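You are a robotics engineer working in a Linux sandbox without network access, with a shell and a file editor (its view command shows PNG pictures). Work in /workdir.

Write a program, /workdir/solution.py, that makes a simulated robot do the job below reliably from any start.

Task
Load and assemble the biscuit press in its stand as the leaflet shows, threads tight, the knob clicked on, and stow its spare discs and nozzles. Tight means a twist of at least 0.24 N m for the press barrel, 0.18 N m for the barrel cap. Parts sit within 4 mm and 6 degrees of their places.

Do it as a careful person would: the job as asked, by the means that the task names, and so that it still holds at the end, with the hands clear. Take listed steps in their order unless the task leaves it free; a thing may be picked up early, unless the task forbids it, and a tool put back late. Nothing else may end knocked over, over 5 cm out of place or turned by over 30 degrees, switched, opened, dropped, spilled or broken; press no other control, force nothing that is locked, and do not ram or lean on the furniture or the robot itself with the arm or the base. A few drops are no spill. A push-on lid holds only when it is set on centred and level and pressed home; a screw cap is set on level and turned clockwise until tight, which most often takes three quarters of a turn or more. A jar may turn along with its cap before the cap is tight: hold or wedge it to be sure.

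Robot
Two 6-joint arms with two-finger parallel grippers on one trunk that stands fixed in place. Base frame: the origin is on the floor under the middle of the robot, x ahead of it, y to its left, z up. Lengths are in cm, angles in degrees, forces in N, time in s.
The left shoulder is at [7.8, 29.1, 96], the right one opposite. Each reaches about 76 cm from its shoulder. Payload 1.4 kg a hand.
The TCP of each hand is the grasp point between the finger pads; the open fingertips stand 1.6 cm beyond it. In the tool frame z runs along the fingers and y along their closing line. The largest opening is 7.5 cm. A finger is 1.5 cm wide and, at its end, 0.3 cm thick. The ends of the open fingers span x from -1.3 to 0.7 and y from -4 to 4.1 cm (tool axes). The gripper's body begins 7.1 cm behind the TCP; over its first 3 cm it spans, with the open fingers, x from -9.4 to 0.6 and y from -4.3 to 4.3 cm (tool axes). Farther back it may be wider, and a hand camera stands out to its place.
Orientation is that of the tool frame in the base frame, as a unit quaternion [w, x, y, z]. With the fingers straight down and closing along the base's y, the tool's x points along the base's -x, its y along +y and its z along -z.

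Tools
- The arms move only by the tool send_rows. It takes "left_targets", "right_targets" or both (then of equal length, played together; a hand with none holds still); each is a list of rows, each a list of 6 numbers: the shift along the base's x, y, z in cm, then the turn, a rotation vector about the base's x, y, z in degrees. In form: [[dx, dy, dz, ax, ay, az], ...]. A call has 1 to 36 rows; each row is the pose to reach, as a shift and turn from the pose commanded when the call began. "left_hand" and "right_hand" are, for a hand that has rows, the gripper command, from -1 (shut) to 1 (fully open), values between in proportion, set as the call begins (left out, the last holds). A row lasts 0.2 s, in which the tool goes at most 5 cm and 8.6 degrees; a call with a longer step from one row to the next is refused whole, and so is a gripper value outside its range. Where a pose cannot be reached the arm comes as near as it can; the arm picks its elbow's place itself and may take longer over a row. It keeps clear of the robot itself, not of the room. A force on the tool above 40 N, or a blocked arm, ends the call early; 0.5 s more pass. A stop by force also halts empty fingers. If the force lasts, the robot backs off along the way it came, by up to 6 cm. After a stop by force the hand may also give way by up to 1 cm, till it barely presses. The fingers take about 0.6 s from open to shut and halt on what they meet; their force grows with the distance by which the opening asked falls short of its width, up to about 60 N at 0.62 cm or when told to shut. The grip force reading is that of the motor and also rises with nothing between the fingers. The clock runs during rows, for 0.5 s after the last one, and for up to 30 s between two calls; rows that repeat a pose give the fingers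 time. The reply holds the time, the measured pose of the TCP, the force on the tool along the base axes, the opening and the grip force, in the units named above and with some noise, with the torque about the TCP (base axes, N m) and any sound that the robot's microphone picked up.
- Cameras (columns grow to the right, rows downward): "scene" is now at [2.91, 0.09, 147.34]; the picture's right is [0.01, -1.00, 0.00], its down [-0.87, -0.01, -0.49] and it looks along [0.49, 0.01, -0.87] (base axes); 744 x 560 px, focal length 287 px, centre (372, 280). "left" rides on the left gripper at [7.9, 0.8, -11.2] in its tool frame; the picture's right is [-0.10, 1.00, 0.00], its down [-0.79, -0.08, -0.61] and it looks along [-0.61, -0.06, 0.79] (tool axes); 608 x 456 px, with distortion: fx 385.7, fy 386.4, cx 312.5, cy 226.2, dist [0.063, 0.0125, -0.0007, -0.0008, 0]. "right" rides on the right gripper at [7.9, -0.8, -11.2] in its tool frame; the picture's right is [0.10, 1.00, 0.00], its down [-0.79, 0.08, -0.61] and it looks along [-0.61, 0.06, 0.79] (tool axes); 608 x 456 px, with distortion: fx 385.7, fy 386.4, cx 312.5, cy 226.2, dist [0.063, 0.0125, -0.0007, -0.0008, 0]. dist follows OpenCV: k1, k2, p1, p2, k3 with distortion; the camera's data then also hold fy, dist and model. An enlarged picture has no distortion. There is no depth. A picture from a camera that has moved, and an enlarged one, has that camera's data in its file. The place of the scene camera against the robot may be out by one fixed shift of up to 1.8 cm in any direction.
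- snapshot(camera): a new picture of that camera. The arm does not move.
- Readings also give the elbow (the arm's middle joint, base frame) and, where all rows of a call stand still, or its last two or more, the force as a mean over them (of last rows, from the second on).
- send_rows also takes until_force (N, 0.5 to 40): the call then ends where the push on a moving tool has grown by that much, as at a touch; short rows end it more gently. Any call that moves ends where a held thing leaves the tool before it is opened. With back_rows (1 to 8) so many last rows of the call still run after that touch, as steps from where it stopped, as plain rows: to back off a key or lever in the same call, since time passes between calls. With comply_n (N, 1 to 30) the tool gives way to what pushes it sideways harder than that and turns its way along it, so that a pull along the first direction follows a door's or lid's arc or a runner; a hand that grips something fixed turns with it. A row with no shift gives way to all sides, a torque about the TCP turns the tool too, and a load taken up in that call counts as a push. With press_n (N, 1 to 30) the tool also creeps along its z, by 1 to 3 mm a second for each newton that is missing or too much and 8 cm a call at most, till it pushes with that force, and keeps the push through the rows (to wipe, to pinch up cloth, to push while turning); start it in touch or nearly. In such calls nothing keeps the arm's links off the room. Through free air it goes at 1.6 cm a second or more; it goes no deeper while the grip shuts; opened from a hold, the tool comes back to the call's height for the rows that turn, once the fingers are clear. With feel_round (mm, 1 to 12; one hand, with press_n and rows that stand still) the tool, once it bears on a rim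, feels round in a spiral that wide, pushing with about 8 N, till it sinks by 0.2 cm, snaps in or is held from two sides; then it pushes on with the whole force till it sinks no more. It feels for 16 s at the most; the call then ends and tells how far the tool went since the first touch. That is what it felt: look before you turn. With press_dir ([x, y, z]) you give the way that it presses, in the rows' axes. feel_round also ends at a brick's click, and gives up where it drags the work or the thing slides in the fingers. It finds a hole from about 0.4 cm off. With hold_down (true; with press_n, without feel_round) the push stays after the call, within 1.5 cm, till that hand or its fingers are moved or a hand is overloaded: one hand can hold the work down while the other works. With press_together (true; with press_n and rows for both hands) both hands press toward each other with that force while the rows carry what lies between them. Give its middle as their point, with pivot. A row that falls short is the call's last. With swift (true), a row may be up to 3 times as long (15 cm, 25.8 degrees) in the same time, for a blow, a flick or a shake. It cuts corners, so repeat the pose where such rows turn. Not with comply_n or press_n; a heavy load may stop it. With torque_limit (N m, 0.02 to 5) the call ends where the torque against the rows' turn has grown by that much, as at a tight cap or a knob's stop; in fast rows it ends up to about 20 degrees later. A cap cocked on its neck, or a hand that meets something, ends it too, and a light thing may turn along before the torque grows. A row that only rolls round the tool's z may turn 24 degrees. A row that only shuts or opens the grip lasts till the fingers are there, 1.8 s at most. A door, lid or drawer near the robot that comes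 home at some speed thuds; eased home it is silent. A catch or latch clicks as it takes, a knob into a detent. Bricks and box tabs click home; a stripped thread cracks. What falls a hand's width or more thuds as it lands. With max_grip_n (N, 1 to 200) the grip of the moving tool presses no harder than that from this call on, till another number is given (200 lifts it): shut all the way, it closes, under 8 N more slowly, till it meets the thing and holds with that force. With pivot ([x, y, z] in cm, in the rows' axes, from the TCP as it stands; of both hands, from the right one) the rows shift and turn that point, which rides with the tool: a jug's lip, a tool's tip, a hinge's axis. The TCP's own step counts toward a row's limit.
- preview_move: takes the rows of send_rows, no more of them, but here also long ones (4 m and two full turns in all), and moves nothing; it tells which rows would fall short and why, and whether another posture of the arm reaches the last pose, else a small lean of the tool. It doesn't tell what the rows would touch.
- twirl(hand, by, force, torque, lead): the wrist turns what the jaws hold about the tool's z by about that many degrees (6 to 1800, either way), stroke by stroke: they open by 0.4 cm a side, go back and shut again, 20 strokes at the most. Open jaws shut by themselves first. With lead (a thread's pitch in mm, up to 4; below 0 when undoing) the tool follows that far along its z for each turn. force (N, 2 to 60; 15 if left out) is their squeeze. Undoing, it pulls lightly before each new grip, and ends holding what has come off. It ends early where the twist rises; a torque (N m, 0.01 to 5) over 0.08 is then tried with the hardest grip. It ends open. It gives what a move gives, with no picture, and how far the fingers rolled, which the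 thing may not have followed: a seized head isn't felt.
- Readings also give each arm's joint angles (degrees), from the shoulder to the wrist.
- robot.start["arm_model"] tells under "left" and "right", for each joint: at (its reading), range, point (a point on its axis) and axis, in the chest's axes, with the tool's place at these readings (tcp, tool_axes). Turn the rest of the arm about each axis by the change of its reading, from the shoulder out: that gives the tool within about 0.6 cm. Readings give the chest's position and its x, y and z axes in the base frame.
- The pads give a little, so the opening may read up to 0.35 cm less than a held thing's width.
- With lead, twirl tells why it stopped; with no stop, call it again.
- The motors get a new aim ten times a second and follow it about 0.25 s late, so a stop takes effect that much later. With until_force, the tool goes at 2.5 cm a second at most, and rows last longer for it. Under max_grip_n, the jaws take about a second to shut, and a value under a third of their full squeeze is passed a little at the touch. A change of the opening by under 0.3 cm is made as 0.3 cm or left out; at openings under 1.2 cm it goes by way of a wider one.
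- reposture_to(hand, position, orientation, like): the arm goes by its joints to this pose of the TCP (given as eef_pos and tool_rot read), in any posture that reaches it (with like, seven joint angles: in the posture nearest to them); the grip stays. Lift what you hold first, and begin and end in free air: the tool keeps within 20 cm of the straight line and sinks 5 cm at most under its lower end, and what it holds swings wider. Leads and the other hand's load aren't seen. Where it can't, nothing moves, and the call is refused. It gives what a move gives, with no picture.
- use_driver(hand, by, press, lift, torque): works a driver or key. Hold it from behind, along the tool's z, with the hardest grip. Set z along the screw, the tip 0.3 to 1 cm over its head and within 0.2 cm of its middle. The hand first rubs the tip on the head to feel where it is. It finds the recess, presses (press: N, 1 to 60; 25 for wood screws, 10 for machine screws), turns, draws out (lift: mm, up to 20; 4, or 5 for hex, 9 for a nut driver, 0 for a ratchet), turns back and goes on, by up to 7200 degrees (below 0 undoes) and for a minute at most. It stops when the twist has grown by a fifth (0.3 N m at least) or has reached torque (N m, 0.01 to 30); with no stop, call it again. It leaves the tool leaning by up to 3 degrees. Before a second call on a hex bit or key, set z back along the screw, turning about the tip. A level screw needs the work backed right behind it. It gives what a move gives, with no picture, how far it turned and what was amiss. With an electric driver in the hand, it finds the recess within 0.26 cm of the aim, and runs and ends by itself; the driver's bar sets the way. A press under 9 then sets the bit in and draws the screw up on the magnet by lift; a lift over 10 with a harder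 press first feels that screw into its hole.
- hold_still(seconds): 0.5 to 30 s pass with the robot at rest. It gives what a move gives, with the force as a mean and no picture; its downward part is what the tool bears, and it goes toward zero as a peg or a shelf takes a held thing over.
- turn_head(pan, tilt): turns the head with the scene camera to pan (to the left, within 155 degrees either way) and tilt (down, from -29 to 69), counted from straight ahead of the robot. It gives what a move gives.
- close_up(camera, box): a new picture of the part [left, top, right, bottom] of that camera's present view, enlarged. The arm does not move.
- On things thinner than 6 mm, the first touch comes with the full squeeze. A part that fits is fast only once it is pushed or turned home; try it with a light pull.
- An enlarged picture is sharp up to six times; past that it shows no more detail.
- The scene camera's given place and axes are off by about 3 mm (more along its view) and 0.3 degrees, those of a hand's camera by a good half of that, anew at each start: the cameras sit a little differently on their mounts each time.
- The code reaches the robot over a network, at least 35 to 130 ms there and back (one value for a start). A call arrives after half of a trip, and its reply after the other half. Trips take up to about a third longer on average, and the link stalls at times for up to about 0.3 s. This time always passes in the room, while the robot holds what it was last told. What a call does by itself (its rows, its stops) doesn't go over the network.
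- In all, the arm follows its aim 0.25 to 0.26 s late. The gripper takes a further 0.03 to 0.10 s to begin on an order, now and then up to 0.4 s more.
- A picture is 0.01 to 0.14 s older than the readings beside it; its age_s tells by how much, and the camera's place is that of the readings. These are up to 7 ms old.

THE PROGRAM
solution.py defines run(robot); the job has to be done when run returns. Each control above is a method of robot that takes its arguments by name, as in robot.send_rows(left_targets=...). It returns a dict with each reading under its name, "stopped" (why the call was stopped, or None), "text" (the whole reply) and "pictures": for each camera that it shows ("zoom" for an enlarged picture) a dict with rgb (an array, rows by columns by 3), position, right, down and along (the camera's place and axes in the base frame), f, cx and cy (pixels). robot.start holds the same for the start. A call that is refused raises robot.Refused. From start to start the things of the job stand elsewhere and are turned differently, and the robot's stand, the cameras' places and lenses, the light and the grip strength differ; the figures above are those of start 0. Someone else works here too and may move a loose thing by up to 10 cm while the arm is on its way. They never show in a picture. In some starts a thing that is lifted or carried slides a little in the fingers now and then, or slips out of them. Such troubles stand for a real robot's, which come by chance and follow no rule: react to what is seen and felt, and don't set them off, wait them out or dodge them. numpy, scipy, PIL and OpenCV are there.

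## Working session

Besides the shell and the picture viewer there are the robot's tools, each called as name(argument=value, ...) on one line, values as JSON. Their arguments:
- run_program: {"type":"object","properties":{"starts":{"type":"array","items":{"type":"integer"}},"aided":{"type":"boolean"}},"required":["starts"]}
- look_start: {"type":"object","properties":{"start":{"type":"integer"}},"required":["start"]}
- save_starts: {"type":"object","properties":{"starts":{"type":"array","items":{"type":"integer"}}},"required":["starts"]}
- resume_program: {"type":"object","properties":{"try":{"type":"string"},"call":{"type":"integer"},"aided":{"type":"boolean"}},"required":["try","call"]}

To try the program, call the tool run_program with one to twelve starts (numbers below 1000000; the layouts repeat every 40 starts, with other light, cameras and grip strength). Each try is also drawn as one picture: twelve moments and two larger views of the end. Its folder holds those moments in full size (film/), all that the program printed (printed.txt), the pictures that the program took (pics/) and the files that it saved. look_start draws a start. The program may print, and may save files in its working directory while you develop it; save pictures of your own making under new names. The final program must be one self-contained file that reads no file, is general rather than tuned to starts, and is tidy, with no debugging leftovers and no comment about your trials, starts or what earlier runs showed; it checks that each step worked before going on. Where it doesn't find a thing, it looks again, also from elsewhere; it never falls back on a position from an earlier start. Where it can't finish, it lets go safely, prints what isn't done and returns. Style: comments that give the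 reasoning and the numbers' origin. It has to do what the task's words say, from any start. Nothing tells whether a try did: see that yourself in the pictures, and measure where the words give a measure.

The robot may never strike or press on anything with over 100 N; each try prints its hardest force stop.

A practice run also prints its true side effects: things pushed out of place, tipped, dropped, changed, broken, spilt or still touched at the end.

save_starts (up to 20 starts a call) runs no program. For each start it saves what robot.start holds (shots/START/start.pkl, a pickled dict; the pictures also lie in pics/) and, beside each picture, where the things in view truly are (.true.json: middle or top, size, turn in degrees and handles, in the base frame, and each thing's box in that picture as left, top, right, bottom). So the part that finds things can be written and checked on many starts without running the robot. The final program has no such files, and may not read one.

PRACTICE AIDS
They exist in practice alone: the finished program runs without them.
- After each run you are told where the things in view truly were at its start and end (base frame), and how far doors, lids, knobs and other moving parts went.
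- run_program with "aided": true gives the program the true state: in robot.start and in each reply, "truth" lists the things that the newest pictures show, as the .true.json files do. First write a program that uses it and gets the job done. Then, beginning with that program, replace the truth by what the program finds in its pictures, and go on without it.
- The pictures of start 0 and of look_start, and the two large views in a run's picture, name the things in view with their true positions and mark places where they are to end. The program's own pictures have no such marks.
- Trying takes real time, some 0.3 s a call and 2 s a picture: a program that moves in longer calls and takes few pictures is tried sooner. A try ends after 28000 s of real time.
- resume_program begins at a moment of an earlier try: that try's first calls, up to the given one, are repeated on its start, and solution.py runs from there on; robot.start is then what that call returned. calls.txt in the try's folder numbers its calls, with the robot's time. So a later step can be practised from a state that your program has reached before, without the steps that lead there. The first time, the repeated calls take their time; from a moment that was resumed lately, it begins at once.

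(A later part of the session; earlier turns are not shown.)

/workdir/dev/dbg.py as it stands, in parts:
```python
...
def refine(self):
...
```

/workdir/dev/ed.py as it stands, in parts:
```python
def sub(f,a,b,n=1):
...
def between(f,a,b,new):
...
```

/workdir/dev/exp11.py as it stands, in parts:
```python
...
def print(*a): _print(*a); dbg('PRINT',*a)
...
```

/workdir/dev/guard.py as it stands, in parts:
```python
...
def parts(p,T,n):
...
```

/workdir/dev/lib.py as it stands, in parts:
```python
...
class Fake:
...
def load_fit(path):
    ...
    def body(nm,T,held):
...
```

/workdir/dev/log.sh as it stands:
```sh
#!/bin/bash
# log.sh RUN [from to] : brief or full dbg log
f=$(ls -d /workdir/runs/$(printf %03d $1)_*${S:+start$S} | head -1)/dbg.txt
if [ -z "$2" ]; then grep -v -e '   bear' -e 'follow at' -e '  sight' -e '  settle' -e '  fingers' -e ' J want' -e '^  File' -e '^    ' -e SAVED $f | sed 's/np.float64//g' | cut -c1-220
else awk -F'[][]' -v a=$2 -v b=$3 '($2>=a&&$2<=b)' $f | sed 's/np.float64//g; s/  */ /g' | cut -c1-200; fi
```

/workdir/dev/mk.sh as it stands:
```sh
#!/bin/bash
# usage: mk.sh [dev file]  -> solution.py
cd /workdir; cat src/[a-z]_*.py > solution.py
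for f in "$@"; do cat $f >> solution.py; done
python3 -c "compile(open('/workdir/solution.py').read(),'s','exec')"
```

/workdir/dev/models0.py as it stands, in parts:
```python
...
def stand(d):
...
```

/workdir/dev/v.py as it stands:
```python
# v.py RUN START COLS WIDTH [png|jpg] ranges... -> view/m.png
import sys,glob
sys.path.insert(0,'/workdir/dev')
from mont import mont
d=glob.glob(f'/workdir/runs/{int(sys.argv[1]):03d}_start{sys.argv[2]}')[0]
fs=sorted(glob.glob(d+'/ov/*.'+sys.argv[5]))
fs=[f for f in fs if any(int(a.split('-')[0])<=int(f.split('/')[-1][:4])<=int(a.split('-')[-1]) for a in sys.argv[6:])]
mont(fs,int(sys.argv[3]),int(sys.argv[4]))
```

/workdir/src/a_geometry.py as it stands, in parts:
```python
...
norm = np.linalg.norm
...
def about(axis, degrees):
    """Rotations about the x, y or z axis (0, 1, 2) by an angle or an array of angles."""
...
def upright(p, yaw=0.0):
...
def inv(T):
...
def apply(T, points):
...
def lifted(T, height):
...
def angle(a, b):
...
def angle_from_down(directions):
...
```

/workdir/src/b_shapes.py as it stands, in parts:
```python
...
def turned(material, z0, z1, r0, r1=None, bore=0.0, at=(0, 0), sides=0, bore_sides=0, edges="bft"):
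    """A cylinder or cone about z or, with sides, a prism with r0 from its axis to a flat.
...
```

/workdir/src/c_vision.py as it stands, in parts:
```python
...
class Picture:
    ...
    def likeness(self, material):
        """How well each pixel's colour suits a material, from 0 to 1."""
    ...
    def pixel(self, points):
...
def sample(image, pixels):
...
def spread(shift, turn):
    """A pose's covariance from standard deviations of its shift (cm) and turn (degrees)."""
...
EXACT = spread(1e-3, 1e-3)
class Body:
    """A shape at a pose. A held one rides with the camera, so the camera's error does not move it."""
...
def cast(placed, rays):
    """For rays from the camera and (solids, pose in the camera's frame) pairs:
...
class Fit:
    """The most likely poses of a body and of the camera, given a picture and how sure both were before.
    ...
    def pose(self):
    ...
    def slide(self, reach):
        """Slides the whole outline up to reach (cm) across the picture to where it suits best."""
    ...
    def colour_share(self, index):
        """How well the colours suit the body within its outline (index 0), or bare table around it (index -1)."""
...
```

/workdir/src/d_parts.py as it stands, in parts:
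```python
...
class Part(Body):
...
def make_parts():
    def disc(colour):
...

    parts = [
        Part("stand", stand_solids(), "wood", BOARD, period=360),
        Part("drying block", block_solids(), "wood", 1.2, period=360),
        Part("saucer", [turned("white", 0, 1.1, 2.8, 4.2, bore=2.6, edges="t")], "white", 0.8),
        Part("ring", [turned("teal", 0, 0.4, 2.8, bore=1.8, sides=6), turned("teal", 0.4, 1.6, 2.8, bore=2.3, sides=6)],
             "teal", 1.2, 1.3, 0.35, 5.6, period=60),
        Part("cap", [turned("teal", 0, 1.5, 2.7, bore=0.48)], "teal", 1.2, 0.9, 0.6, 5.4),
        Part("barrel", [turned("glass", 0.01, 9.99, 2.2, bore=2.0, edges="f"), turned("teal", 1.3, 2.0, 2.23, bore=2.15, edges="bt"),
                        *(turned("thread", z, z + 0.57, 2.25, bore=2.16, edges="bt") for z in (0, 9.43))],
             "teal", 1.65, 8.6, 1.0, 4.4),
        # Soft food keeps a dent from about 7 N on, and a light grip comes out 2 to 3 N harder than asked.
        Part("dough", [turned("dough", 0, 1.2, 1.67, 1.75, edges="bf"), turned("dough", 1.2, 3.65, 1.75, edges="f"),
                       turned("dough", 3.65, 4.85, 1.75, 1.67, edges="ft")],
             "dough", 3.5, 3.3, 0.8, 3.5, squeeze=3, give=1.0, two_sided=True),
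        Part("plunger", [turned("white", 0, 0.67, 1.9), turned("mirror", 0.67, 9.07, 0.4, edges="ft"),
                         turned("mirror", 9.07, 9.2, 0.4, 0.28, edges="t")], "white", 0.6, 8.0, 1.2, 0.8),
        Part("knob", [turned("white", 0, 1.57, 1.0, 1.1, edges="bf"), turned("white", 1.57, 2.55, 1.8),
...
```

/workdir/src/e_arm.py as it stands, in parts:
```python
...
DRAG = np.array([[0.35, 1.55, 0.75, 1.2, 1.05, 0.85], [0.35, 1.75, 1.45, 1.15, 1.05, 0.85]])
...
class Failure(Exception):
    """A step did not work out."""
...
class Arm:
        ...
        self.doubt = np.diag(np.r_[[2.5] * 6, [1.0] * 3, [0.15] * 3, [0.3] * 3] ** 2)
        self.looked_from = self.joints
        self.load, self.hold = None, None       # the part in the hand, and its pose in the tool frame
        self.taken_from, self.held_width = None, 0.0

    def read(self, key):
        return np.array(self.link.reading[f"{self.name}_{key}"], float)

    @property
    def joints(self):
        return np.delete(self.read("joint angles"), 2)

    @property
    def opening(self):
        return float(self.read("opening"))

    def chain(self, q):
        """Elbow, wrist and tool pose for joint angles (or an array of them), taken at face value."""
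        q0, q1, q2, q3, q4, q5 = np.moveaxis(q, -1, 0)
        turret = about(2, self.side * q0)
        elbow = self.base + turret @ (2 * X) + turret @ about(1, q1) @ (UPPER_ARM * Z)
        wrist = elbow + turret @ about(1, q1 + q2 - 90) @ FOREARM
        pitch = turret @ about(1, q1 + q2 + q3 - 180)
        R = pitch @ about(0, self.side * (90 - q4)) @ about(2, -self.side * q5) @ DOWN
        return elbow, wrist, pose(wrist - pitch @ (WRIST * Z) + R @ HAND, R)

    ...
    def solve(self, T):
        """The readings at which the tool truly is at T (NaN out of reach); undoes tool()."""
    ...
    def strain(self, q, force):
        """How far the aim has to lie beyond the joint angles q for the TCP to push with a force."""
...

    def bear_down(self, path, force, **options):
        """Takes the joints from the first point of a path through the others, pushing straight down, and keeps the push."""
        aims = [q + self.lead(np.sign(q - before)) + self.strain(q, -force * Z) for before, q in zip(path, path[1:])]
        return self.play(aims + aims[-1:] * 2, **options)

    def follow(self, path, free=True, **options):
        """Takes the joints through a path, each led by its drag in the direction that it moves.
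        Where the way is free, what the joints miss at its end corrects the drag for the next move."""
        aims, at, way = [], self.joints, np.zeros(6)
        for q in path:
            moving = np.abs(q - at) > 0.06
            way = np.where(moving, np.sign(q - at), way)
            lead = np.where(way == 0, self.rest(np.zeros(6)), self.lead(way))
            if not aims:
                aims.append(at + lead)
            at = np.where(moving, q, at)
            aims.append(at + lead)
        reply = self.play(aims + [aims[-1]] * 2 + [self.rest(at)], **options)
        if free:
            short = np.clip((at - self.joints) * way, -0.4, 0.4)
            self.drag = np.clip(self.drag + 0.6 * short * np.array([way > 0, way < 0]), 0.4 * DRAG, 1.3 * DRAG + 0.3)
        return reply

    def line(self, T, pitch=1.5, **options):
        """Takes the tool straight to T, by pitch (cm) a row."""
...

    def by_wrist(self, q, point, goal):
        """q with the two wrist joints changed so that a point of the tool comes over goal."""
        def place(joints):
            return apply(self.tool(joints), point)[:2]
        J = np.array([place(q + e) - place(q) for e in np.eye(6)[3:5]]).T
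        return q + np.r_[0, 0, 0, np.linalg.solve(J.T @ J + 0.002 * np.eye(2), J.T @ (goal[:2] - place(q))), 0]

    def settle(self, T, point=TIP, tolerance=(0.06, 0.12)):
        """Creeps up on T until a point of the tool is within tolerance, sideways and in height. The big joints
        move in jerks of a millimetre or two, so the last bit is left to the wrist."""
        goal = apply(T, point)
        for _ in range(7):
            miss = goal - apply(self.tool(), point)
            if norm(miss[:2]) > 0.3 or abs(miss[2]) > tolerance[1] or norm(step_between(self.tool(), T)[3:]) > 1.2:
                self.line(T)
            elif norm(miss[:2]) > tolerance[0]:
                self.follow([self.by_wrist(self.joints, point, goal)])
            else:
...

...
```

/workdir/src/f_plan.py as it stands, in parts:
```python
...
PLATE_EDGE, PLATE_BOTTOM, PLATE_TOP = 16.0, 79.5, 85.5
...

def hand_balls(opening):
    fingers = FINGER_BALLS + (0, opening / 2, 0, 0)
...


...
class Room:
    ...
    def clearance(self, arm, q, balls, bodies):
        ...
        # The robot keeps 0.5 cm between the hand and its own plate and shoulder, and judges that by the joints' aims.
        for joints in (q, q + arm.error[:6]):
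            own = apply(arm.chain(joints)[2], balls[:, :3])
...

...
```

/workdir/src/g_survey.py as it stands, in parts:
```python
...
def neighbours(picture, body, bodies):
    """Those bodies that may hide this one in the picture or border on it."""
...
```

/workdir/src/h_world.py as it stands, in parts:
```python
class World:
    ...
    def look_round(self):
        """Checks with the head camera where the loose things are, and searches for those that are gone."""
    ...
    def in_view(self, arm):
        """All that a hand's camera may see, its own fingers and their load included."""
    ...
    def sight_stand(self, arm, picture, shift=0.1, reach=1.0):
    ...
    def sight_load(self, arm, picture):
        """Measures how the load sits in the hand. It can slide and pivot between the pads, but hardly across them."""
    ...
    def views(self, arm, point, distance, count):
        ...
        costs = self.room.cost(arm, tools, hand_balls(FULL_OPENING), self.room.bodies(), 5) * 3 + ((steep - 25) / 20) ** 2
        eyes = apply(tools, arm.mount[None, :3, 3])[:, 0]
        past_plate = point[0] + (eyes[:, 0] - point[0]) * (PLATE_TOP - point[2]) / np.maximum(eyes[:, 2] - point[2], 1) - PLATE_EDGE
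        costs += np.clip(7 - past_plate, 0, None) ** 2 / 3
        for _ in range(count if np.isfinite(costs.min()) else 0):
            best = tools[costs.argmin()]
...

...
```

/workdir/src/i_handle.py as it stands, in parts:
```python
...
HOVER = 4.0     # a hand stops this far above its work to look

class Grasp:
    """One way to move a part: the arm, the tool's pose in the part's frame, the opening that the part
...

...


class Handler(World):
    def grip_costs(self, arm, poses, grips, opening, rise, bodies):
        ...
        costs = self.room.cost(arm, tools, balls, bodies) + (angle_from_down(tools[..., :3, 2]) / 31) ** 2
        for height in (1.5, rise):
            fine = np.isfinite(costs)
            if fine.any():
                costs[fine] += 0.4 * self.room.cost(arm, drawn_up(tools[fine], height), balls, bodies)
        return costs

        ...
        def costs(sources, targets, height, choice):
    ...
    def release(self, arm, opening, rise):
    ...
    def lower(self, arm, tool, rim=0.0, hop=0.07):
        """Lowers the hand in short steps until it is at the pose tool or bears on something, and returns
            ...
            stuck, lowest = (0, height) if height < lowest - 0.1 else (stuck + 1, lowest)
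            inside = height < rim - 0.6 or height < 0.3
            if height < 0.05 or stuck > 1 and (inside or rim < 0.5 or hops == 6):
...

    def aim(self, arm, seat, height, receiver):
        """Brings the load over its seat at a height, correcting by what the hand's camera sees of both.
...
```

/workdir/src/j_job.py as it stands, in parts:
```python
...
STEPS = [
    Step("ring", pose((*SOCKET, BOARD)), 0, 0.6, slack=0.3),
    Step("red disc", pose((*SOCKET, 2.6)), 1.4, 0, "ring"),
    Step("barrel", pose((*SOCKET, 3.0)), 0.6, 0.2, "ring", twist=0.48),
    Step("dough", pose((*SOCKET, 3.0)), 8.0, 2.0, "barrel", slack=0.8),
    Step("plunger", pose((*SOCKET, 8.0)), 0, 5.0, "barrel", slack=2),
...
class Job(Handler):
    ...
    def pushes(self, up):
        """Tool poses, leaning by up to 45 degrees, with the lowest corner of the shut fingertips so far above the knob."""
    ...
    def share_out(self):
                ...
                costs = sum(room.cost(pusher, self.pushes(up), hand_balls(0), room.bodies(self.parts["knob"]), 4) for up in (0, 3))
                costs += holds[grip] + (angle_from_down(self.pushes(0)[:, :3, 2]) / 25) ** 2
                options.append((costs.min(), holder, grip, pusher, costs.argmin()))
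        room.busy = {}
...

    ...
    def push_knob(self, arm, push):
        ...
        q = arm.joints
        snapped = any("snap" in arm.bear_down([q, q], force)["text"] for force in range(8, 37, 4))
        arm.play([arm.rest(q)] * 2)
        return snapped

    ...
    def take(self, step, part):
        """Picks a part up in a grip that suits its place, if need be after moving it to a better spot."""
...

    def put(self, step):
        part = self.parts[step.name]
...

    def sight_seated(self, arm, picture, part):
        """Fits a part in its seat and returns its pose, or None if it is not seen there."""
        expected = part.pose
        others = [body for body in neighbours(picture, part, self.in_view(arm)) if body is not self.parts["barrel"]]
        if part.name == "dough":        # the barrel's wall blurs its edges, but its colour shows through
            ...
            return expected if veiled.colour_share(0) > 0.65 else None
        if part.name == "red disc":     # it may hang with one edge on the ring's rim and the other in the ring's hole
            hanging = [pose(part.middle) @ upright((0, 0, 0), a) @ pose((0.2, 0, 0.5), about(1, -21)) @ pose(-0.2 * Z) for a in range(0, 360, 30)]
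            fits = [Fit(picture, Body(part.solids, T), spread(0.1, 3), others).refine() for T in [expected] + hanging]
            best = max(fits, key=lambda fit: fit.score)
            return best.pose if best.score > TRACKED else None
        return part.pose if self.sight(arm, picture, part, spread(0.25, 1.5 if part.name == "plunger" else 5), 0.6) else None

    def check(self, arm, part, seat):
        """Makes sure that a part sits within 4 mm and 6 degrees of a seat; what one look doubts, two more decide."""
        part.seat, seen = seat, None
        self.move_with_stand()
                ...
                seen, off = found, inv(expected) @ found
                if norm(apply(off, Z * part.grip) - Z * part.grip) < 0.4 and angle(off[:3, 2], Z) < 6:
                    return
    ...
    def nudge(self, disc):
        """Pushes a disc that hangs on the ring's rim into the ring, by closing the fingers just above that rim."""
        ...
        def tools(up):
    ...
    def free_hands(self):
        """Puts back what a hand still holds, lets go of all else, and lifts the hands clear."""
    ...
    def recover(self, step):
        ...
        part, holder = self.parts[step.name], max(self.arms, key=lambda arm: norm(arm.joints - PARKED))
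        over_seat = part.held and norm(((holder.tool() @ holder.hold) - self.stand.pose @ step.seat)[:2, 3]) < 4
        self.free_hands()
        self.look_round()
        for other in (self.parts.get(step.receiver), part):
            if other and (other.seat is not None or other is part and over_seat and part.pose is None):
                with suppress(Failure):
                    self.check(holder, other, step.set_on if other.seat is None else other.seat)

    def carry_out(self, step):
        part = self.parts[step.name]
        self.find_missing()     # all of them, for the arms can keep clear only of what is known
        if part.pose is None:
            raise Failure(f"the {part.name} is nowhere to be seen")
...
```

```bash
cd /workdir && cat > dev/ringz.py <<'E'
exec(open('/workdir/dev/lib.py').read())
for f in sorted(glob.glob('/workdir/runs/04[2-9]*/ov/*_1.pkl')):
    p=pickle.load(open(f,'rb'))
    if p['name']!='ring' or not any(o[0]=='barrel' and o[2] for o in p['others']): continue
    d,F=load_fit(f); C=np.linalg.inv(d['prior']); out=[]
    for h in (0,0.4,1.2):
        g=Fit(F.picture,Body(F.body.solids,lifted(F.body.pose,h)),spread((0.07,0.07,0.4),0.3),F.others).slide(0.3).refine(); out.append(f'{g.score:.2f} dz {g.state[8]+h:+.2f}')
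    t={x['name']:x['centre'][2] for x in p['truth'] or []}
    print(f[14:],out,t.get('six-sided end ring'),t.get('press barrel'))
E
python3 dev/ringz.py
```

```text
042_start5/ov/0138_1.pkl ['0.50 dz +0.07', '0.50 dz +0.09', '0.48 dz +0.24'] 76.0 84.0
042_start5/ov/0141_1.pkl ['0.46 dz +0.12', '0.44 dz +0.18', '0.43 dz +0.10'] 76.0 82.6
046_start12/ov/0174_1.pkl ['0.68 dz +0.03', '0.68 dz +0.04', '0.10 dz +1.20'] 76.0 84.0
046_start12/ov/0178_1.pkl ['0.61 dz +0.03', '0.63 dz +0.04', '0.63 dz +0.05'] 76.0 82.6
046_start19/ov/0119_1.pkl ['0.66 dz -0.01', '0.65 dz +0.01', '0.24 dz +0.40'] 76.0 83.6
046_start19/ov/0121_1.pkl ['0.66 dz +0.02', '0.64 dz +0.03', '0.64 dz +0.06'] 76.0 82.0
046_start19/ov/0131_1.pkl ['0.67 dz +0.02', '0.69 dz +0.04', '0.67 dz +0.07'] 76.0 83.6
046_start19/ov/0136_1.pkl ['0.64 dz +0.01', '0.61 dz +0.03', '0.61 dz +0.06'] 76.0 82.3
046_start19/ov/0142_1.pkl ['0.70 dz +0.01', '0.70 dz +0.03', '0.68 dz +0.09'] 76.0 83.7
046_start19/ov/0146_1.pkl ['0.67 dz +0.02', '0.67 dz +0.04', '0.51 dz +0.08'] 76.0 82.3
046_start19/ov/0186_1.pkl ['0.65 dz +0.02', '0.65 dz +0.04', '0.61 dz +0.10'] 76.0 83.8
046_start19/ov/0190_1.pkl ['0.65 dz +0.03', '0.65 dz +0.04', '0.64 dz +0.07'] 76.0 82.1
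046_start19/ov/0198_1.pkl ['0.70 dz +0.01', '0.68 dz +0.04', '0.69 dz +0.08'] 76.0 83.6
046_start19/ov/0201_1.pkl ['0.67 dz +0.02', '0.66 dz +0.03', '0.66 dz +0.06'] 76.0 82.4
046_start3/ov/0126_1.pkl ['0.52 dz -0.07', '0.52 dz -0.04', '0.52 dz -0.00'] 76.0 82.8
046_start3/ov/0129_1.pkl ['0.51 dz -0.07', '0.51 dz -0.05', '0.15 dz +0.83'] 76.0 81.9
046_start3/ov/0137_1.pkl ['0.30 dz +1.30', '0.25 dz +1.26', '0.31 dz +1.56'] 77.6 83.2
046_start3/ov/0143_1.pkl ['0.21 dz +0.74', '0.23 dz +0.71', '0.28 dz +0.80'] 76.7 82.3
046_start38/ov/0120_1.pkl ['0.49 dz +0.03', '0.49 dz +0.05', '0.49 dz +0.07'] 76.0 84.1
046_start38/ov/0128_1.pkl ['0.61 dz +0.03', '0.62 dz +0.04', '0.57 dz +0.06'] 76.0 82.6
046_start4/ov/0136_1.pkl ['0.62 dz +0.15', '0.61 dz +0.20', '0.60 dz +0.25'] 76.0 84.0
046_start4/ov/0139_1.pkl ['0.59 dz +0.09', '0.60 dz +0.12', '0.60 dz +0.17'] 76.0 82.8
```

```bash
cd /workdir && S=38 dev/log.sh 46 118 134 | cut -c1-150; python3 dev/v.py 46 38 3 520 jpg 120-137
```

```text
[118] take ('right', (1.7), 'tilt', (23.0)) 4.0s
[120] sight stand True sc 0.82 col 0.96 seen 86 cam [ 0.04 -0.17 -0.26 0.13 -0.07 -0.12] body [-0.02 0.06 0. -0. 0. 0.05]
[120] sight ring True sc 0.50 col 0.78 seen 20 cam [-0.01 -0.03 -0.02 -0.02 -0.02 -0.04] body [ 0. 0.01 0. -0.04 0.03 0.05]
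[120] sight_load barrel True sc 0.42 col 0.71 seen 78 cam [-0. -0. 0. -0. 0. -0.] body [ 0.04 0.03 0. -0.12 -0.31 0.48]
[127] settle 6 calls, miss [0.03 0.07 0.29] [ 0.21 -0.07 0.02]
[128] sight stand True sc 0.75 col 0.91 seen 50 cam [-0.15 0.02 -0.03 0.04 -0.33 -0.04] body [ 0.04 -0.01 -0. -0. 0. -0. ]
[128] sight ring True sc 0.61 col 0.82 seen 12 cam [ 0.01 -0.03 -0.01 0.05 0.01 -0.01] body [-0. 0.01 0. -0.1 -0.05 0.03]
[128] sight_load barrel True sc 0.39 col 0.69 seen 78 cam [-0. 0. 0. 0. -0. 0.] body [ 0.06 -0.02 -0.09 -0.35 0.08 0.1 ]
[128] settle 0 calls, miss [ 0.08 -0.04 0.29] [ 0.5 0.12 -0.11]
[129] follow at [52.72 -0.59 77.02] miss [ 0.39 0.17 0.49 0.67 -0.86 -0.05] F [ 3.6 3. -0.5]
[129] lower -0.1780524510456587 0.0s
[130] fingers 5.2 -> 5.21 0.0
[133] sight stand True sc 0.72 col 0.93 seen 115 cam [ 0.01 -0.03 -0.05 0.01 -0.04 -0.09] body [-0.01 0.02 0. -0. 0. 0.11]
[133] sight barrel False sc 0.09 col 0.45 seen 80 cam [-0. -0.04 -0. -0.02 0. -0.01] body [ 0. 0.44 0.32 -2.21 -1.92 -0.08]
[133] seated? barrel None 
```

View /workdir/view/m.png

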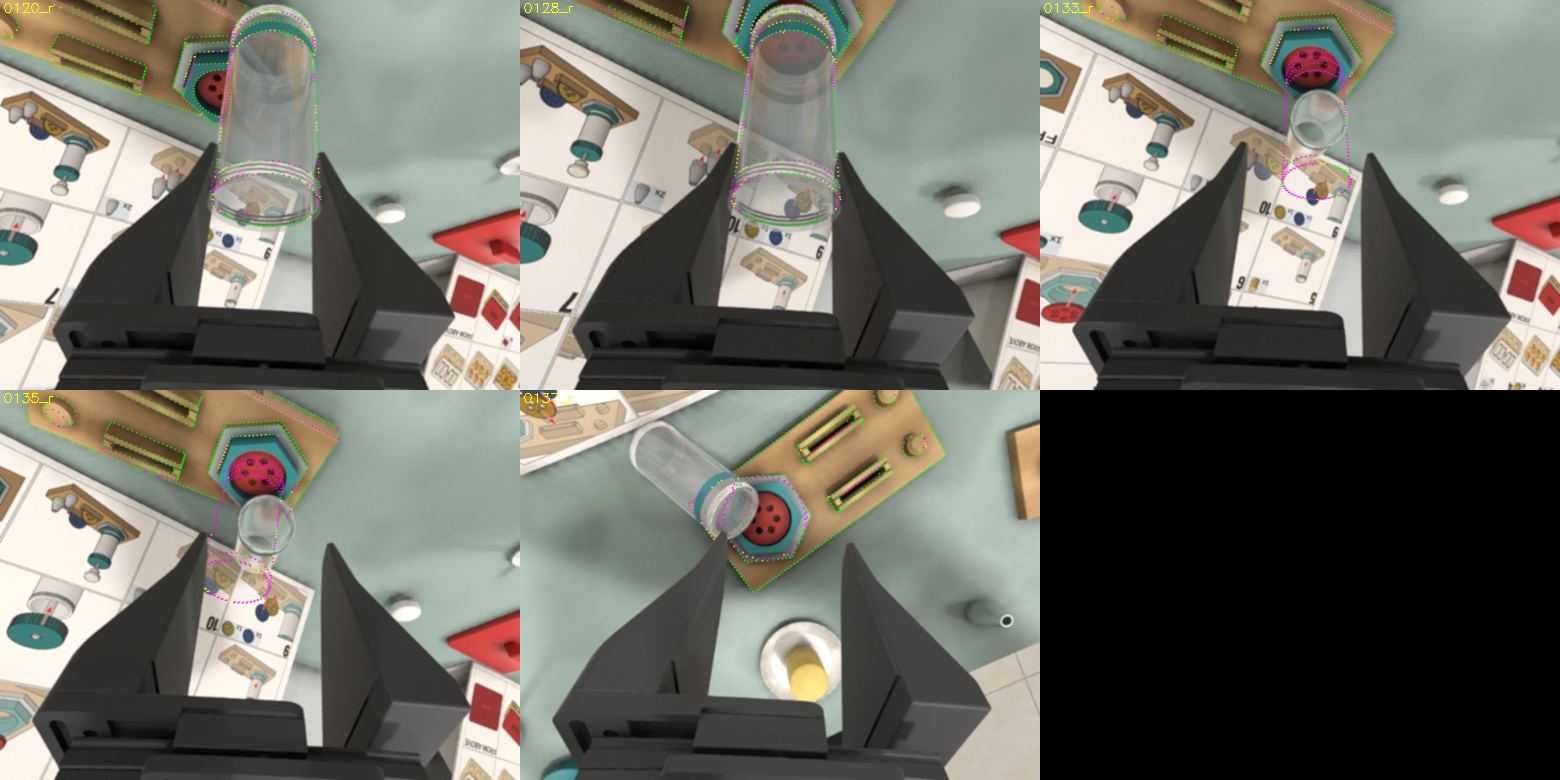

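```bash
cd /workdir && cat dev/ed.py; python3 - <<'E'
exec(open('/workdir/dev/ed.py').read())
sub('d','''[turned("glass", 0.01, 9.99, 2.2, bore=2.0, edges="f"), turned("teal", 1.3, 2.0, 2.23, bore=2.15, edges="bt"),
                        *(turned("thread", z, z + 0.57, 2.25, bore=2.16, edges="bt") for z in (0, 9.43))]''',
'''[turned("glass", 0.01, 10, 2.2, bore=2.0, edges="f"), turned("teal", 1.3, 2.0, 2.23, bore=2.15, edges="bt"),
                        *(turned("thread", *ends, 2.28, bore=2.16, edges="bt") for ends in ((0, 0.57), (9.5, 9.95)))]''')
between('e','    def by_wrist','    def settle','''    def by_wrist(self, q, point, goal):
        """q with the wrist's joints changed so that a point of the tool comes over goal, at much the same height."""
        def place(joints):
            return apply(self.tool(joints), point) * (1, 1, 0.6)
        J = np.array([place(q + e) - place(q) for e in np.eye(6)[3:]]).T
        miss = np.r_[goal[:2] - place(q)[:2], 0]
        return q + np.r_[0, 0, 0, np.linalg.solve(J.T @ J + np.diag([0.002, 0.002, 0.02]), J.T @ miss)]

''')
sub('e','''        Where the way is free, what the joints miss at its end corrects the drag for the next move."""''',
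'''        What the joints miss at its end corrects the drag for the next move, unless something holds them up."""''')
sub('e','def follow(self, path, free=True, **options):','def follow(self, path, **options):')
sub('e','''        if free:
            short = np.clip((at - self.joints) * way, -0.4, 0.4)''','''        if not self.touches:
            short = np.clip((at - self.joints) * way, -0.4, 0.4)''')
sub('e','''    def chain(self, q):''','''    @property
    def touches(self):
        """Whether the hand bears on something. In free air the upward force reads within 1.2 N of zero."""
        return self.read("contact_force")[2] > 1.6

    def chain(self, q):''')
sub('f','for joints in (q, q + arm.error[:6]):','for joints in (q + DRAG[0] * (0, 1, 1, 0, 0, 0), q + arm.error[:6]):')
sub('f','''def hand_balls(opening):''','''def past_plate(eyes, points):
    """By how much lines of sight from above pass the front edge of the robot's plate."""
    to_eyes = eyes - points
    return points[..., 0] + to_eyes[..., 0] * (PLATE_TOP - points[..., 2]) / np.maximum(to_eyes[..., 2], 1) - PLATE_EDGE


def hand_balls(opening):''')
between('h','        eyes = apply(tools, arm.mount','        for _ in range(count if','''        costs += np.clip(7 - past_plate((tools @ arm.mount)[:, :3, 3], point), 0, None) ** 2 / 3
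''')
sub('i','''        for height in (1.5, rise):''','''        costs += 2.0 * (past_plate((tools @ arm.mount)[..., :3, 3], tools[..., :3, 3]) < 2)     # the camera would be blind
        for height in (1.5, rise):''')
between('i','            inside = height < rim','    def aim(','''            bears = stuck > 1 and arm.touches or stuck > 3
            inside = height < rim - 0.6 or height < 0.3
            if height < 0.05 or bears and (inside or rim < 0.5 or hops == 6):
                return height
            rise = -min(0.5 if inside else 0.3, height + 0.1) - 0.25 * stuck      # a stuck joint needs a longer pull
            if bears:
                hops, lowest, rise = hops + 1, np.inf, 0.5
            wander = spiral(hops, hop)
            if inside:
                arm.line(pose(wander + Z * (height + rise)) @ tool, 0.25)
            else:
                arm.follow([arm.by_wrist(arm.solve(lifted(arm.tool(), rise)), foot, goal + wander)])

''')
sub('i','''class Grasp:''','''def spiral(count, pitch):
    """The shift for a further try at a hole. The tries spread evenly, like the seeds in a sunflower."""
    return about(2, 137.5 * count) @ X * pitch * np.sqrt(count)


class Grasp:''')
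sub('j','''                costs += holds[grip] + (angle_from_down(self.pushes(0)[:, :3, 2]) / 25) ** 2
''','''                fine = np.isfinite(costs)
                costs[fine] += [holds[grip] + (angle_from_down(T[:3, 2]) / 25) ** 2 + (25 / pusher.hardest_push(pusher.solve(T))) ** 8
                                for T in self.pushes(0)[fine]]
''')
sub('e','''    def bear_down(''','''    def hardest_push(self, q):
        """The downward force at which the aim leads the TCP by 13 cm; not much later the arm counts as blocked."""
        return 13 * 20 / norm((self.chain(q + self.strain(q, -20 * Z))[2] - self.chain(q)[2])[:3, 3])

    def bear_down(''')
sub('j','''        snapped = any("snap" in arm.bear_down([q, q], force)["text"] for force in range(8, 37, 4))
''','''        forces = np.linspace(8, min(arm.hardest_push(q), 34), 7)        # it takes about 19 N
        snapped = any("snap" in arm.bear_down([q, q], force)["text"] for force in forces)
''')
between('j','    def put(self, step):','    def sight_seated','''    def insert(self, arm, step, goal):
        """Lowers the load into its place; where it sticks, it is lifted out and aimed anew."""
        for hop in (0.08, 0.11, 0.14):
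            target = self.aim(arm, goal, step.entry + 0.8, self.parts.get(step.receiver))
            left = self.lower(arm, target @ inv(arm.hold), step.rim, hop)
            if left < step.slack:
                return target
            arm.line(lifted(arm.tool(), step.entry + 1.5 - left), 0.5)
        raise Failure(f"the {step.name} does not go in")

    def set_on_thread(self, arm, goal):
        """Lowers the barrel until its thread catches. That happens a mere 0.2 cm below the ring's rim, too little
        to go by. A light pull tells for sure, for the ring then comes along."""
        ring = self.parts["ring"]

        def look():
            picture = self.picture(arm.name)
            self.sight_stand(arm, picture)
            self.sight_load(arm, picture)
            return Fit(picture, ring, spread((0.07, 0.07, 0.4), 0.3), neighbours(picture, ring, self.in_view(arm))).slide(0.3).refine().state[8]

        goal = inv(self.stand.pose) @ self.aim(arm, goal, 1.3, ring)
        at_rest = look()
        for hop in range(10):
            target = pose(spiral(hop, 0.07)) @ self.stand.pose @ goal
            arm.settle(lifted(target, 0.7 if hop else 1.3) @ inv(arm.hold), arm.hold[:3, 3], (0.08, 0.3))
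            self.lower(arm, lifted(target, -1) @ inv(arm.hold))
            touching = arm.joints
            arm.settle(lifted(arm.tool(), 0.5), arm.hold[:3, 3], (0.3, 0.1))        # the socket is 0.6 cm deep
            if look() > at_rest + 0.2:
                self.lower(arm, lifted(arm.tool(touching), -0.2))
                return
            # The camera tells best in which direction the barrel's foot lies; the touch tells how far off.
            sight, tool = arm.hold[:3, 3] - arm.mount[:3, 3], arm.tool(touching)
            arm.hold = pose(sight * (target[2, 3] + 0.2 - (tool @ arm.hold)[2, 3]) / (tool[2, :3] @ sight)) @ arm.hold
        raise Failure("the barrel does not find its thread")

    def put(self, step):
        part = self.parts[step.name]
        if part.name == "red disc" and norm(part.middle - self.parts["ring"].middle) < 1.5:
            return self.check(self.nudge(part), part, step.seat)
        grasp, turn = self.take(step, part)
        arm, goal = grasp.arm, lifted(step.seat, step.short) @ turn
        if part.name == "barrel":
            self.set_on_thread(arm, goal)
        elif part.name == "red disc":       # it is dropped in, with the lower corners of the fingertips just above the rim
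            target = self.insert(arm, step, lifted(goal, 0.69 * abs(grasp.grip[2, 0]) + 0.05))
            arm.settle(target @ inv(arm.hold), arm.hold[:3, 3], (0.05, 0.3))
        else:
            self.insert(arm, step, goal)
        self.release(arm, grasp.width + 0.8, HOVER)
        self.check(arm, part, step.set_on @ turn)

    def sight_dropped(self, arm, picture, disc):
        """The pose of a disc dropped into the ring: flat, or hanging with one edge on the rim and the other in the hole.
        Deep shade blurs its edges there, so it is the red area that decides."""
        ring, view = self.parts["ring"], inv(picture.pose)
        others = [body for body in neighbours(picture, ring, self.in_view(arm)) if body is not disc]
        at = Fit(picture, ring, spread(0.1, 0.3), others).slide(0.4).refine().pose
        outline = picture.pixel(apply(at, ring.corners))
        grid = np.stack(np.meshgrid(*np.linspace(outline.min(0), outline.max(0), 60).T), -1)
        red = cv2.morphologyEx((sample(picture.likeness("red"), grid) > 0.6).astype(np.uint8), cv2.MORPH_OPEN, np.ones((3, 3), np.uint8))
        if not red.any():
            return None
        red, rays = cv2.fillConvexPoly(red, cv2.convexHull(cv2.findNonZero(red)), 1).ravel() > 0, picture.rays(grid)
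        behind = cast([(ring.solids, view @ at)] + [(body.solids, view @ body.pose) for body in others], rays)[0]

        def overlap(T):
            shown = cast([(disc.solids, view @ T)], rays)[0] < behind
            return (shown & red).sum() / (shown | red).sum()
        flat = [pose((shift, 0, 0.4)) for shift in (0, 0.08)]
        hanging = [pose((shift, 0, 1.1), about(1, -21)) @ pose(-0.2 * Z) for shift in (0.15, 0.35)]
        best = max((at @ upright((0, 0, 0), a) @ T for a in range(0, 360, 30) for T in flat + hanging), key=overlap)
        return best if overlap(best) > 0.75 else None

''')
between('j','        expected = part.pose\n        others','    def check(','''        if part.name == "red disc":
            return self.sight_dropped(arm, picture, part)
        if part.name == "dough":        # the barrel's wall blurs its edges, but its colour shows through
            others = [body for body in neighbours(picture, part, self.in_view(arm)) if body is not self.parts["barrel"]]
            veiled = Fit(picture, Body([turned("veiled", 2.2, part.height, 1.6)], pose(part.middle - Z * part.height / 2)), EXACT, others)
            return part.pose if veiled.colour_share(0) > 0.65 else None
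        lean = 1.5 if part.name in ("plunger", "knob") else 5       # the barrel and the rod leave these little play
        return part.pose if self.sight(arm, picture, part, spread(0.25, lean), 0.6) else None

''')
sub('j','''                if norm(apply(off, Z * part.grip) - Z * part.grip) < 0.4 and angle(off[:3, 2], Z) < 6:''',
'''                lean = angle(off[:3, 2], Z)
                if norm((apply(found, Z * part.grip) - apply(expected, Z * part.grip))) < 0.4 and min(lean, 180 - lean if part.two_sided else lean) < 6:''')
between('j','        over_seat = ','    def carry_out','''        self.free_hands()
        self.look_round()
        if part.pose is None or norm((part.pose - self.stand.pose @ step.seat)[:2, 3]) < 4:
            with suppress(Failure):
                self.check(holder, part, step.set_on if part.seat is None else part.seat)
        if part.seat is None and step.receiver == STEPS[STEPS.index(step) - 1].name:        # no later part hides it or locks it in
            receiver = self.parts[step.receiver]
            with suppress(Failure):
                self.check(holder, receiver, receiver.seat) if receiver.seat is not None else None

''')
E
grep -n "free=" src/*.py
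```

```text
def sub(f,a,b,n=1):
    f=f if '/' in f else __import__('glob').glob(f'/workdir/src/{f}_*.py')[0]
    s=open(f).read(); assert s.count(a)>=1,(f,a); assert n==0 or s.count(a)==1,('many',f,a); open(f,'w').write(s.replace(a,b))
def between(f,a,b,new):
    f=f if '/' in f else __import__('glob').glob(f'/workdir/src/{f}_*.py')[0]
    s=open(f).read(); i=s.index(a); j=s.index(b,i+1) if b else len(s); open(f,'w').write(s[:i]+new+s[j:])
```

```bash
cd /workdir && dev/mk.sh dev/dbg.py dev/exp11.py && python3 -c "import ast;ast.parse(open('solution.py').read())" && wc -l src/* solution.py && cat src/a_geometry.py src/b_shapes.py
```

```text
    94 src/a_geometry.py
   111 src/b_shapes.py
   314 src/c_vision.py
   129 src/d_parts.py
   232 src/e_arm.py
   162 src/f_plan.py
    96 src/g_survey.py
   248 src/h_world.py
   188 src/i_handle.py
   401 src/j_job.py
  2092 solution.py
  4067 total
from collections import Counter
from contextlib import suppress
from itertools import chain

import cv2
import numpy as np
from scipy.linalg import block_diag
from scipy.ndimage import distance_transform_edt
from scipy.spatial import ConvexHull
from scipy.spatial.distance import cdist
from scipy.spatial.transform import Rotation

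# ---------------------------------------------------------------------------
# Geometry. Lengths are in cm and angles in degrees; a pose is a 4 x 4 matrix.
# ---------------------------------------------------------------------------

X, Y, Z = np.eye(3)
norm = np.linalg.norm


def unit(v):
    return v / (norm(v, axis=-1, keepdims=True) + 1e-12)


def rot(vector):
    return Rotation.from_rotvec(np.radians(vector)).as_matrix()


def rotvec(R):
    return np.degrees(Rotation.from_matrix(R[:3, :3]).as_rotvec())


def about(axis, degrees):
    """Rotations about the x, y or z axis (0, 1, 2) by an angle or an array of angles."""
    c, s = np.cos(np.radians(degrees)), np.sin(np.radians(degrees))
    i, j = (axis + 1) % 3, (axis + 2) % 3
    R = np.zeros((*np.shape(degrees), 3, 3))
    R[..., axis, axis], R[..., i, i], R[..., j, j], R[..., j, i], R[..., i, j] = 1, c, c, s, -s
    return R


def pose(p=(0, 0, 0), R=np.eye(3)):
    T = np.zeros((*np.broadcast_shapes(np.shape(p)[:-1], R.shape[:-2]), 4, 4))
    T[..., :3, :3], T[..., :3, 3], T[..., 3, 3] = R, p, 1
    return T


def upright(p, yaw=0.0):
    return pose(p, about(2, yaw))


def inv(T):
    return pose(-T[:3, :3].T @ T[:3, 3], T[:3, :3].T)


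def apply(T, points):
    points = np.asarray(points, float)
    return points @ np.swapaxes(T[..., :3, :3], -1, -2) + (T[..., None, :3, 3] if T.ndim > 2 else T[:3, 3])


def nudged(T, step):
    """T shifted by step[:3] and turned about its own origin by the rotation vector step[3:]."""
    return pose(T[..., :3, 3] + step[:3], rot(step[3:]) @ T[..., :3, :3])


def step_between(A, B):
    """The step that nudges pose A into pose B."""
    return np.r_[B[:3, 3] - A[:3, 3], rotvec(B[:3, :3] @ A[:3, :3].T)]


def lifted(T, height):
    return pose(Z * height) @ T


def heading(v):
    return np.degrees(np.arctan2(v[1], v[0]))


def angle(a, b):
    return np.degrees(np.arccos(np.clip(unit(a) @ unit(b), -1, 1)))


def angle_from_down(directions):
    return np.degrees(np.arccos(np.clip(-directions[..., 2], -1, 1)))


def swing(a, b):
    """The least rotation that takes direction a to direction b."""
    return rot(unit(np.cross(a, b)) * angle(a, b))


def wrap(degrees, period=360.0):
    return (degrees + period / 2) % period - period / 2


# ---------------------------------------------------------------------------
# Shapes. A part is a list of solids; a solid is a convex body, perhaps with a
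# convex bore through it, and knows the edges that a camera can see of it.
# ---------------------------------------------------------------------------


class Solid:
    def __init__(self, material, planes, corners, bore=None):
        self.material, self.planes, self.corners, self.bore = material, planes, corners, bore
        self.middle = corners.mean(0)
        self.radius = norm(corners - self.middle, axis=1).max()
        self.lines, self.circles, self.flanks = [], [], []

    def hit(self, origin, rays):
        """Distance along each ray to this solid (inf for a miss) and the face's normal there."""
        enter, leave, face, _ = ray_span(self.planes, origin, rays)
        normal = self.planes[face, :3]
        if self.bore is not None:
            bore_in, bore_out, _, wall = ray_span(self.bore, origin, rays)
            inside = (bore_in < enter) & (enter < bore_out)
            enter = np.where(inside, bore_out, enter)
            normal = np.where(inside[:, None], -self.bore[wall, :3], normal)
        return np.where((enter < leave) & (enter > 0), enter, np.inf), normal


def ray_span(planes, origin, rays):
    """Where rays enter and leave the convex body {x: n.x <= d}, and through which planes."""
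    slope = rays @ planes[:, :3].T + 1e-12
    reach = (planes[:, 3] - planes[:, :3] @ origin) / slope
    enter, leave = np.where(slope < 0, reach, -1e9), np.where(slope > 0, reach, 1e9)
    return enter.max(1), leave.min(1), enter.argmax(1), leave.argmin(1)


def block(material, centre, size):
    centre, half = np.array(centre, float), np.array(size) / 2
    signs = np.array([(i, j, k) for i in (-1, 1) for j in (-1, 1) for k in (-1, 1)])
    planes = np.array([[*(s * a), s * a @ centre + a @ half] for a in np.eye(3) for s in (-1, 1)])
    solid = Solid(material, planes, centre + signs * half)
    solid.lines = [(solid.corners[i], solid.corners[j]) for i in range(8) for j in range(i)
                   if np.abs(signs[i] - signs[j]).sum() == 2]
    return solid


def ring_points(radius, z, count, at=(0, 0), phase=0.0):
    a = np.radians(phase + np.arange(count) * 360 / count)
    return np.c_[at[0] + radius * np.cos(a), at[1] + radius * np.sin(a), np.full(count, float(z))]


def turned(material, z0, z1, r0, r1=None, bore=0.0, at=(0, 0), sides=0, bore_sides=0, edges="bft"):
    """A cylinder or cone about z or, with sides, a prism with r0 from its axis to a flat.
    edges names those worth fitting: b(ottom), f(lank), t(op)."""
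    r1 = r0 if r1 is None else r1

    def walls(flats, low, high, scale):
        """Round walls are 24-sided ones that lie just within the solid, so they hide none of its edges."""
        scale = 1 if flats else scale
        n = ring_points(1, scale * (low - high) / (z1 - z0), flats or 24)
        return np.c_[n, scale * low + n[:, :2] @ at + n[:, 2] * z0] / norm(n[0])

    def corners(count, radius, z):
        return ring_points(radius / np.cos(np.pi / count), z, count, at, 180 / count)

    count = sides or 24
    planes = np.vstack([walls(sides, r0, r1, 0.99), [[0, 0, 1, z1], [0, 0, -1, -z0]]])
    solid = Solid(material, planes, np.vstack([corners(count, r0, z0), corners(count, r1, z1)]),
                  walls(bore_sides, bore, bore, 1) if bore else None)
    for key, z, outer in (("b", z0, r0), ("t", z1, r1)):
        for radius, flats in ((outer, sides), (bore, bore_sides)):
            if key in edges and flats and radius:
                points = corners(flats, radius, z)
                solid.lines += list(zip(points, np.roll(points, 1, 0)))
            elif key in edges and radius:
                solid.circles.append((np.array([*at, z]), radius))
    if "f" in edges and sides:
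        solid.lines += list(zip(corners(sides, r0, z0), corners(sides, r1, z1)))
    elif "f" in edges:
        solid.flanks.append((np.array([*at, z0]), r0, z1 - z0, r1))
    return solid


def hull(material, points):
    points = np.array(points, float)
    equations = np.unique(ConvexHull(points).equations.round(6), axis=0)
    return Solid(material, equations * [1, 1, 1, -1], points)


def edge_samples(solids, eye, spacing):
    """Points along all edges and outlines as seen from eye (in the part's frame), their tangents,
    and whether each lies on a smooth flank."""
    points, tangents, smooth = [], [], []
    for solid in solids:
        lines = [(a, b, False) for a, b in solid.lines]
        for foot, r0, height, r1 in solid.flanks:
            to_eye = eye - foot
            cosine = (r0 + (r1 - r0) * to_eye[2] / height) / norm(to_eye[:2])
            for side in (-1, 1) if abs(cosine) < 1 else ():
                out = rot(Z * (heading(to_eye) + side * np.degrees(np.arccos(cosine)))) @ X
                lines.append((foot + r0 * out, foot + r1 * out + height * Z, True))
        for a, b, flank in lines:
            count = int(norm(b - a) / spacing + 0.5)
            points.append(a + np.outer((np.arange(count) + 0.5) / max(count, 1), b - a))
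            tangents.append(np.tile(unit(b - a), (count, 1)))
            smooth += [flank] * count
        for centre, radius in solid.circles:
            out = ring_points(1, 0, max(8, int(2 * np.pi * radius / spacing)))
            points.append(centre + radius * out)
            tangents.append(np.cross(Z, out))
            smooth += [False] * len(out)
    return np.vstack(points), np.vstack(tangents), np.array(smooth)
```

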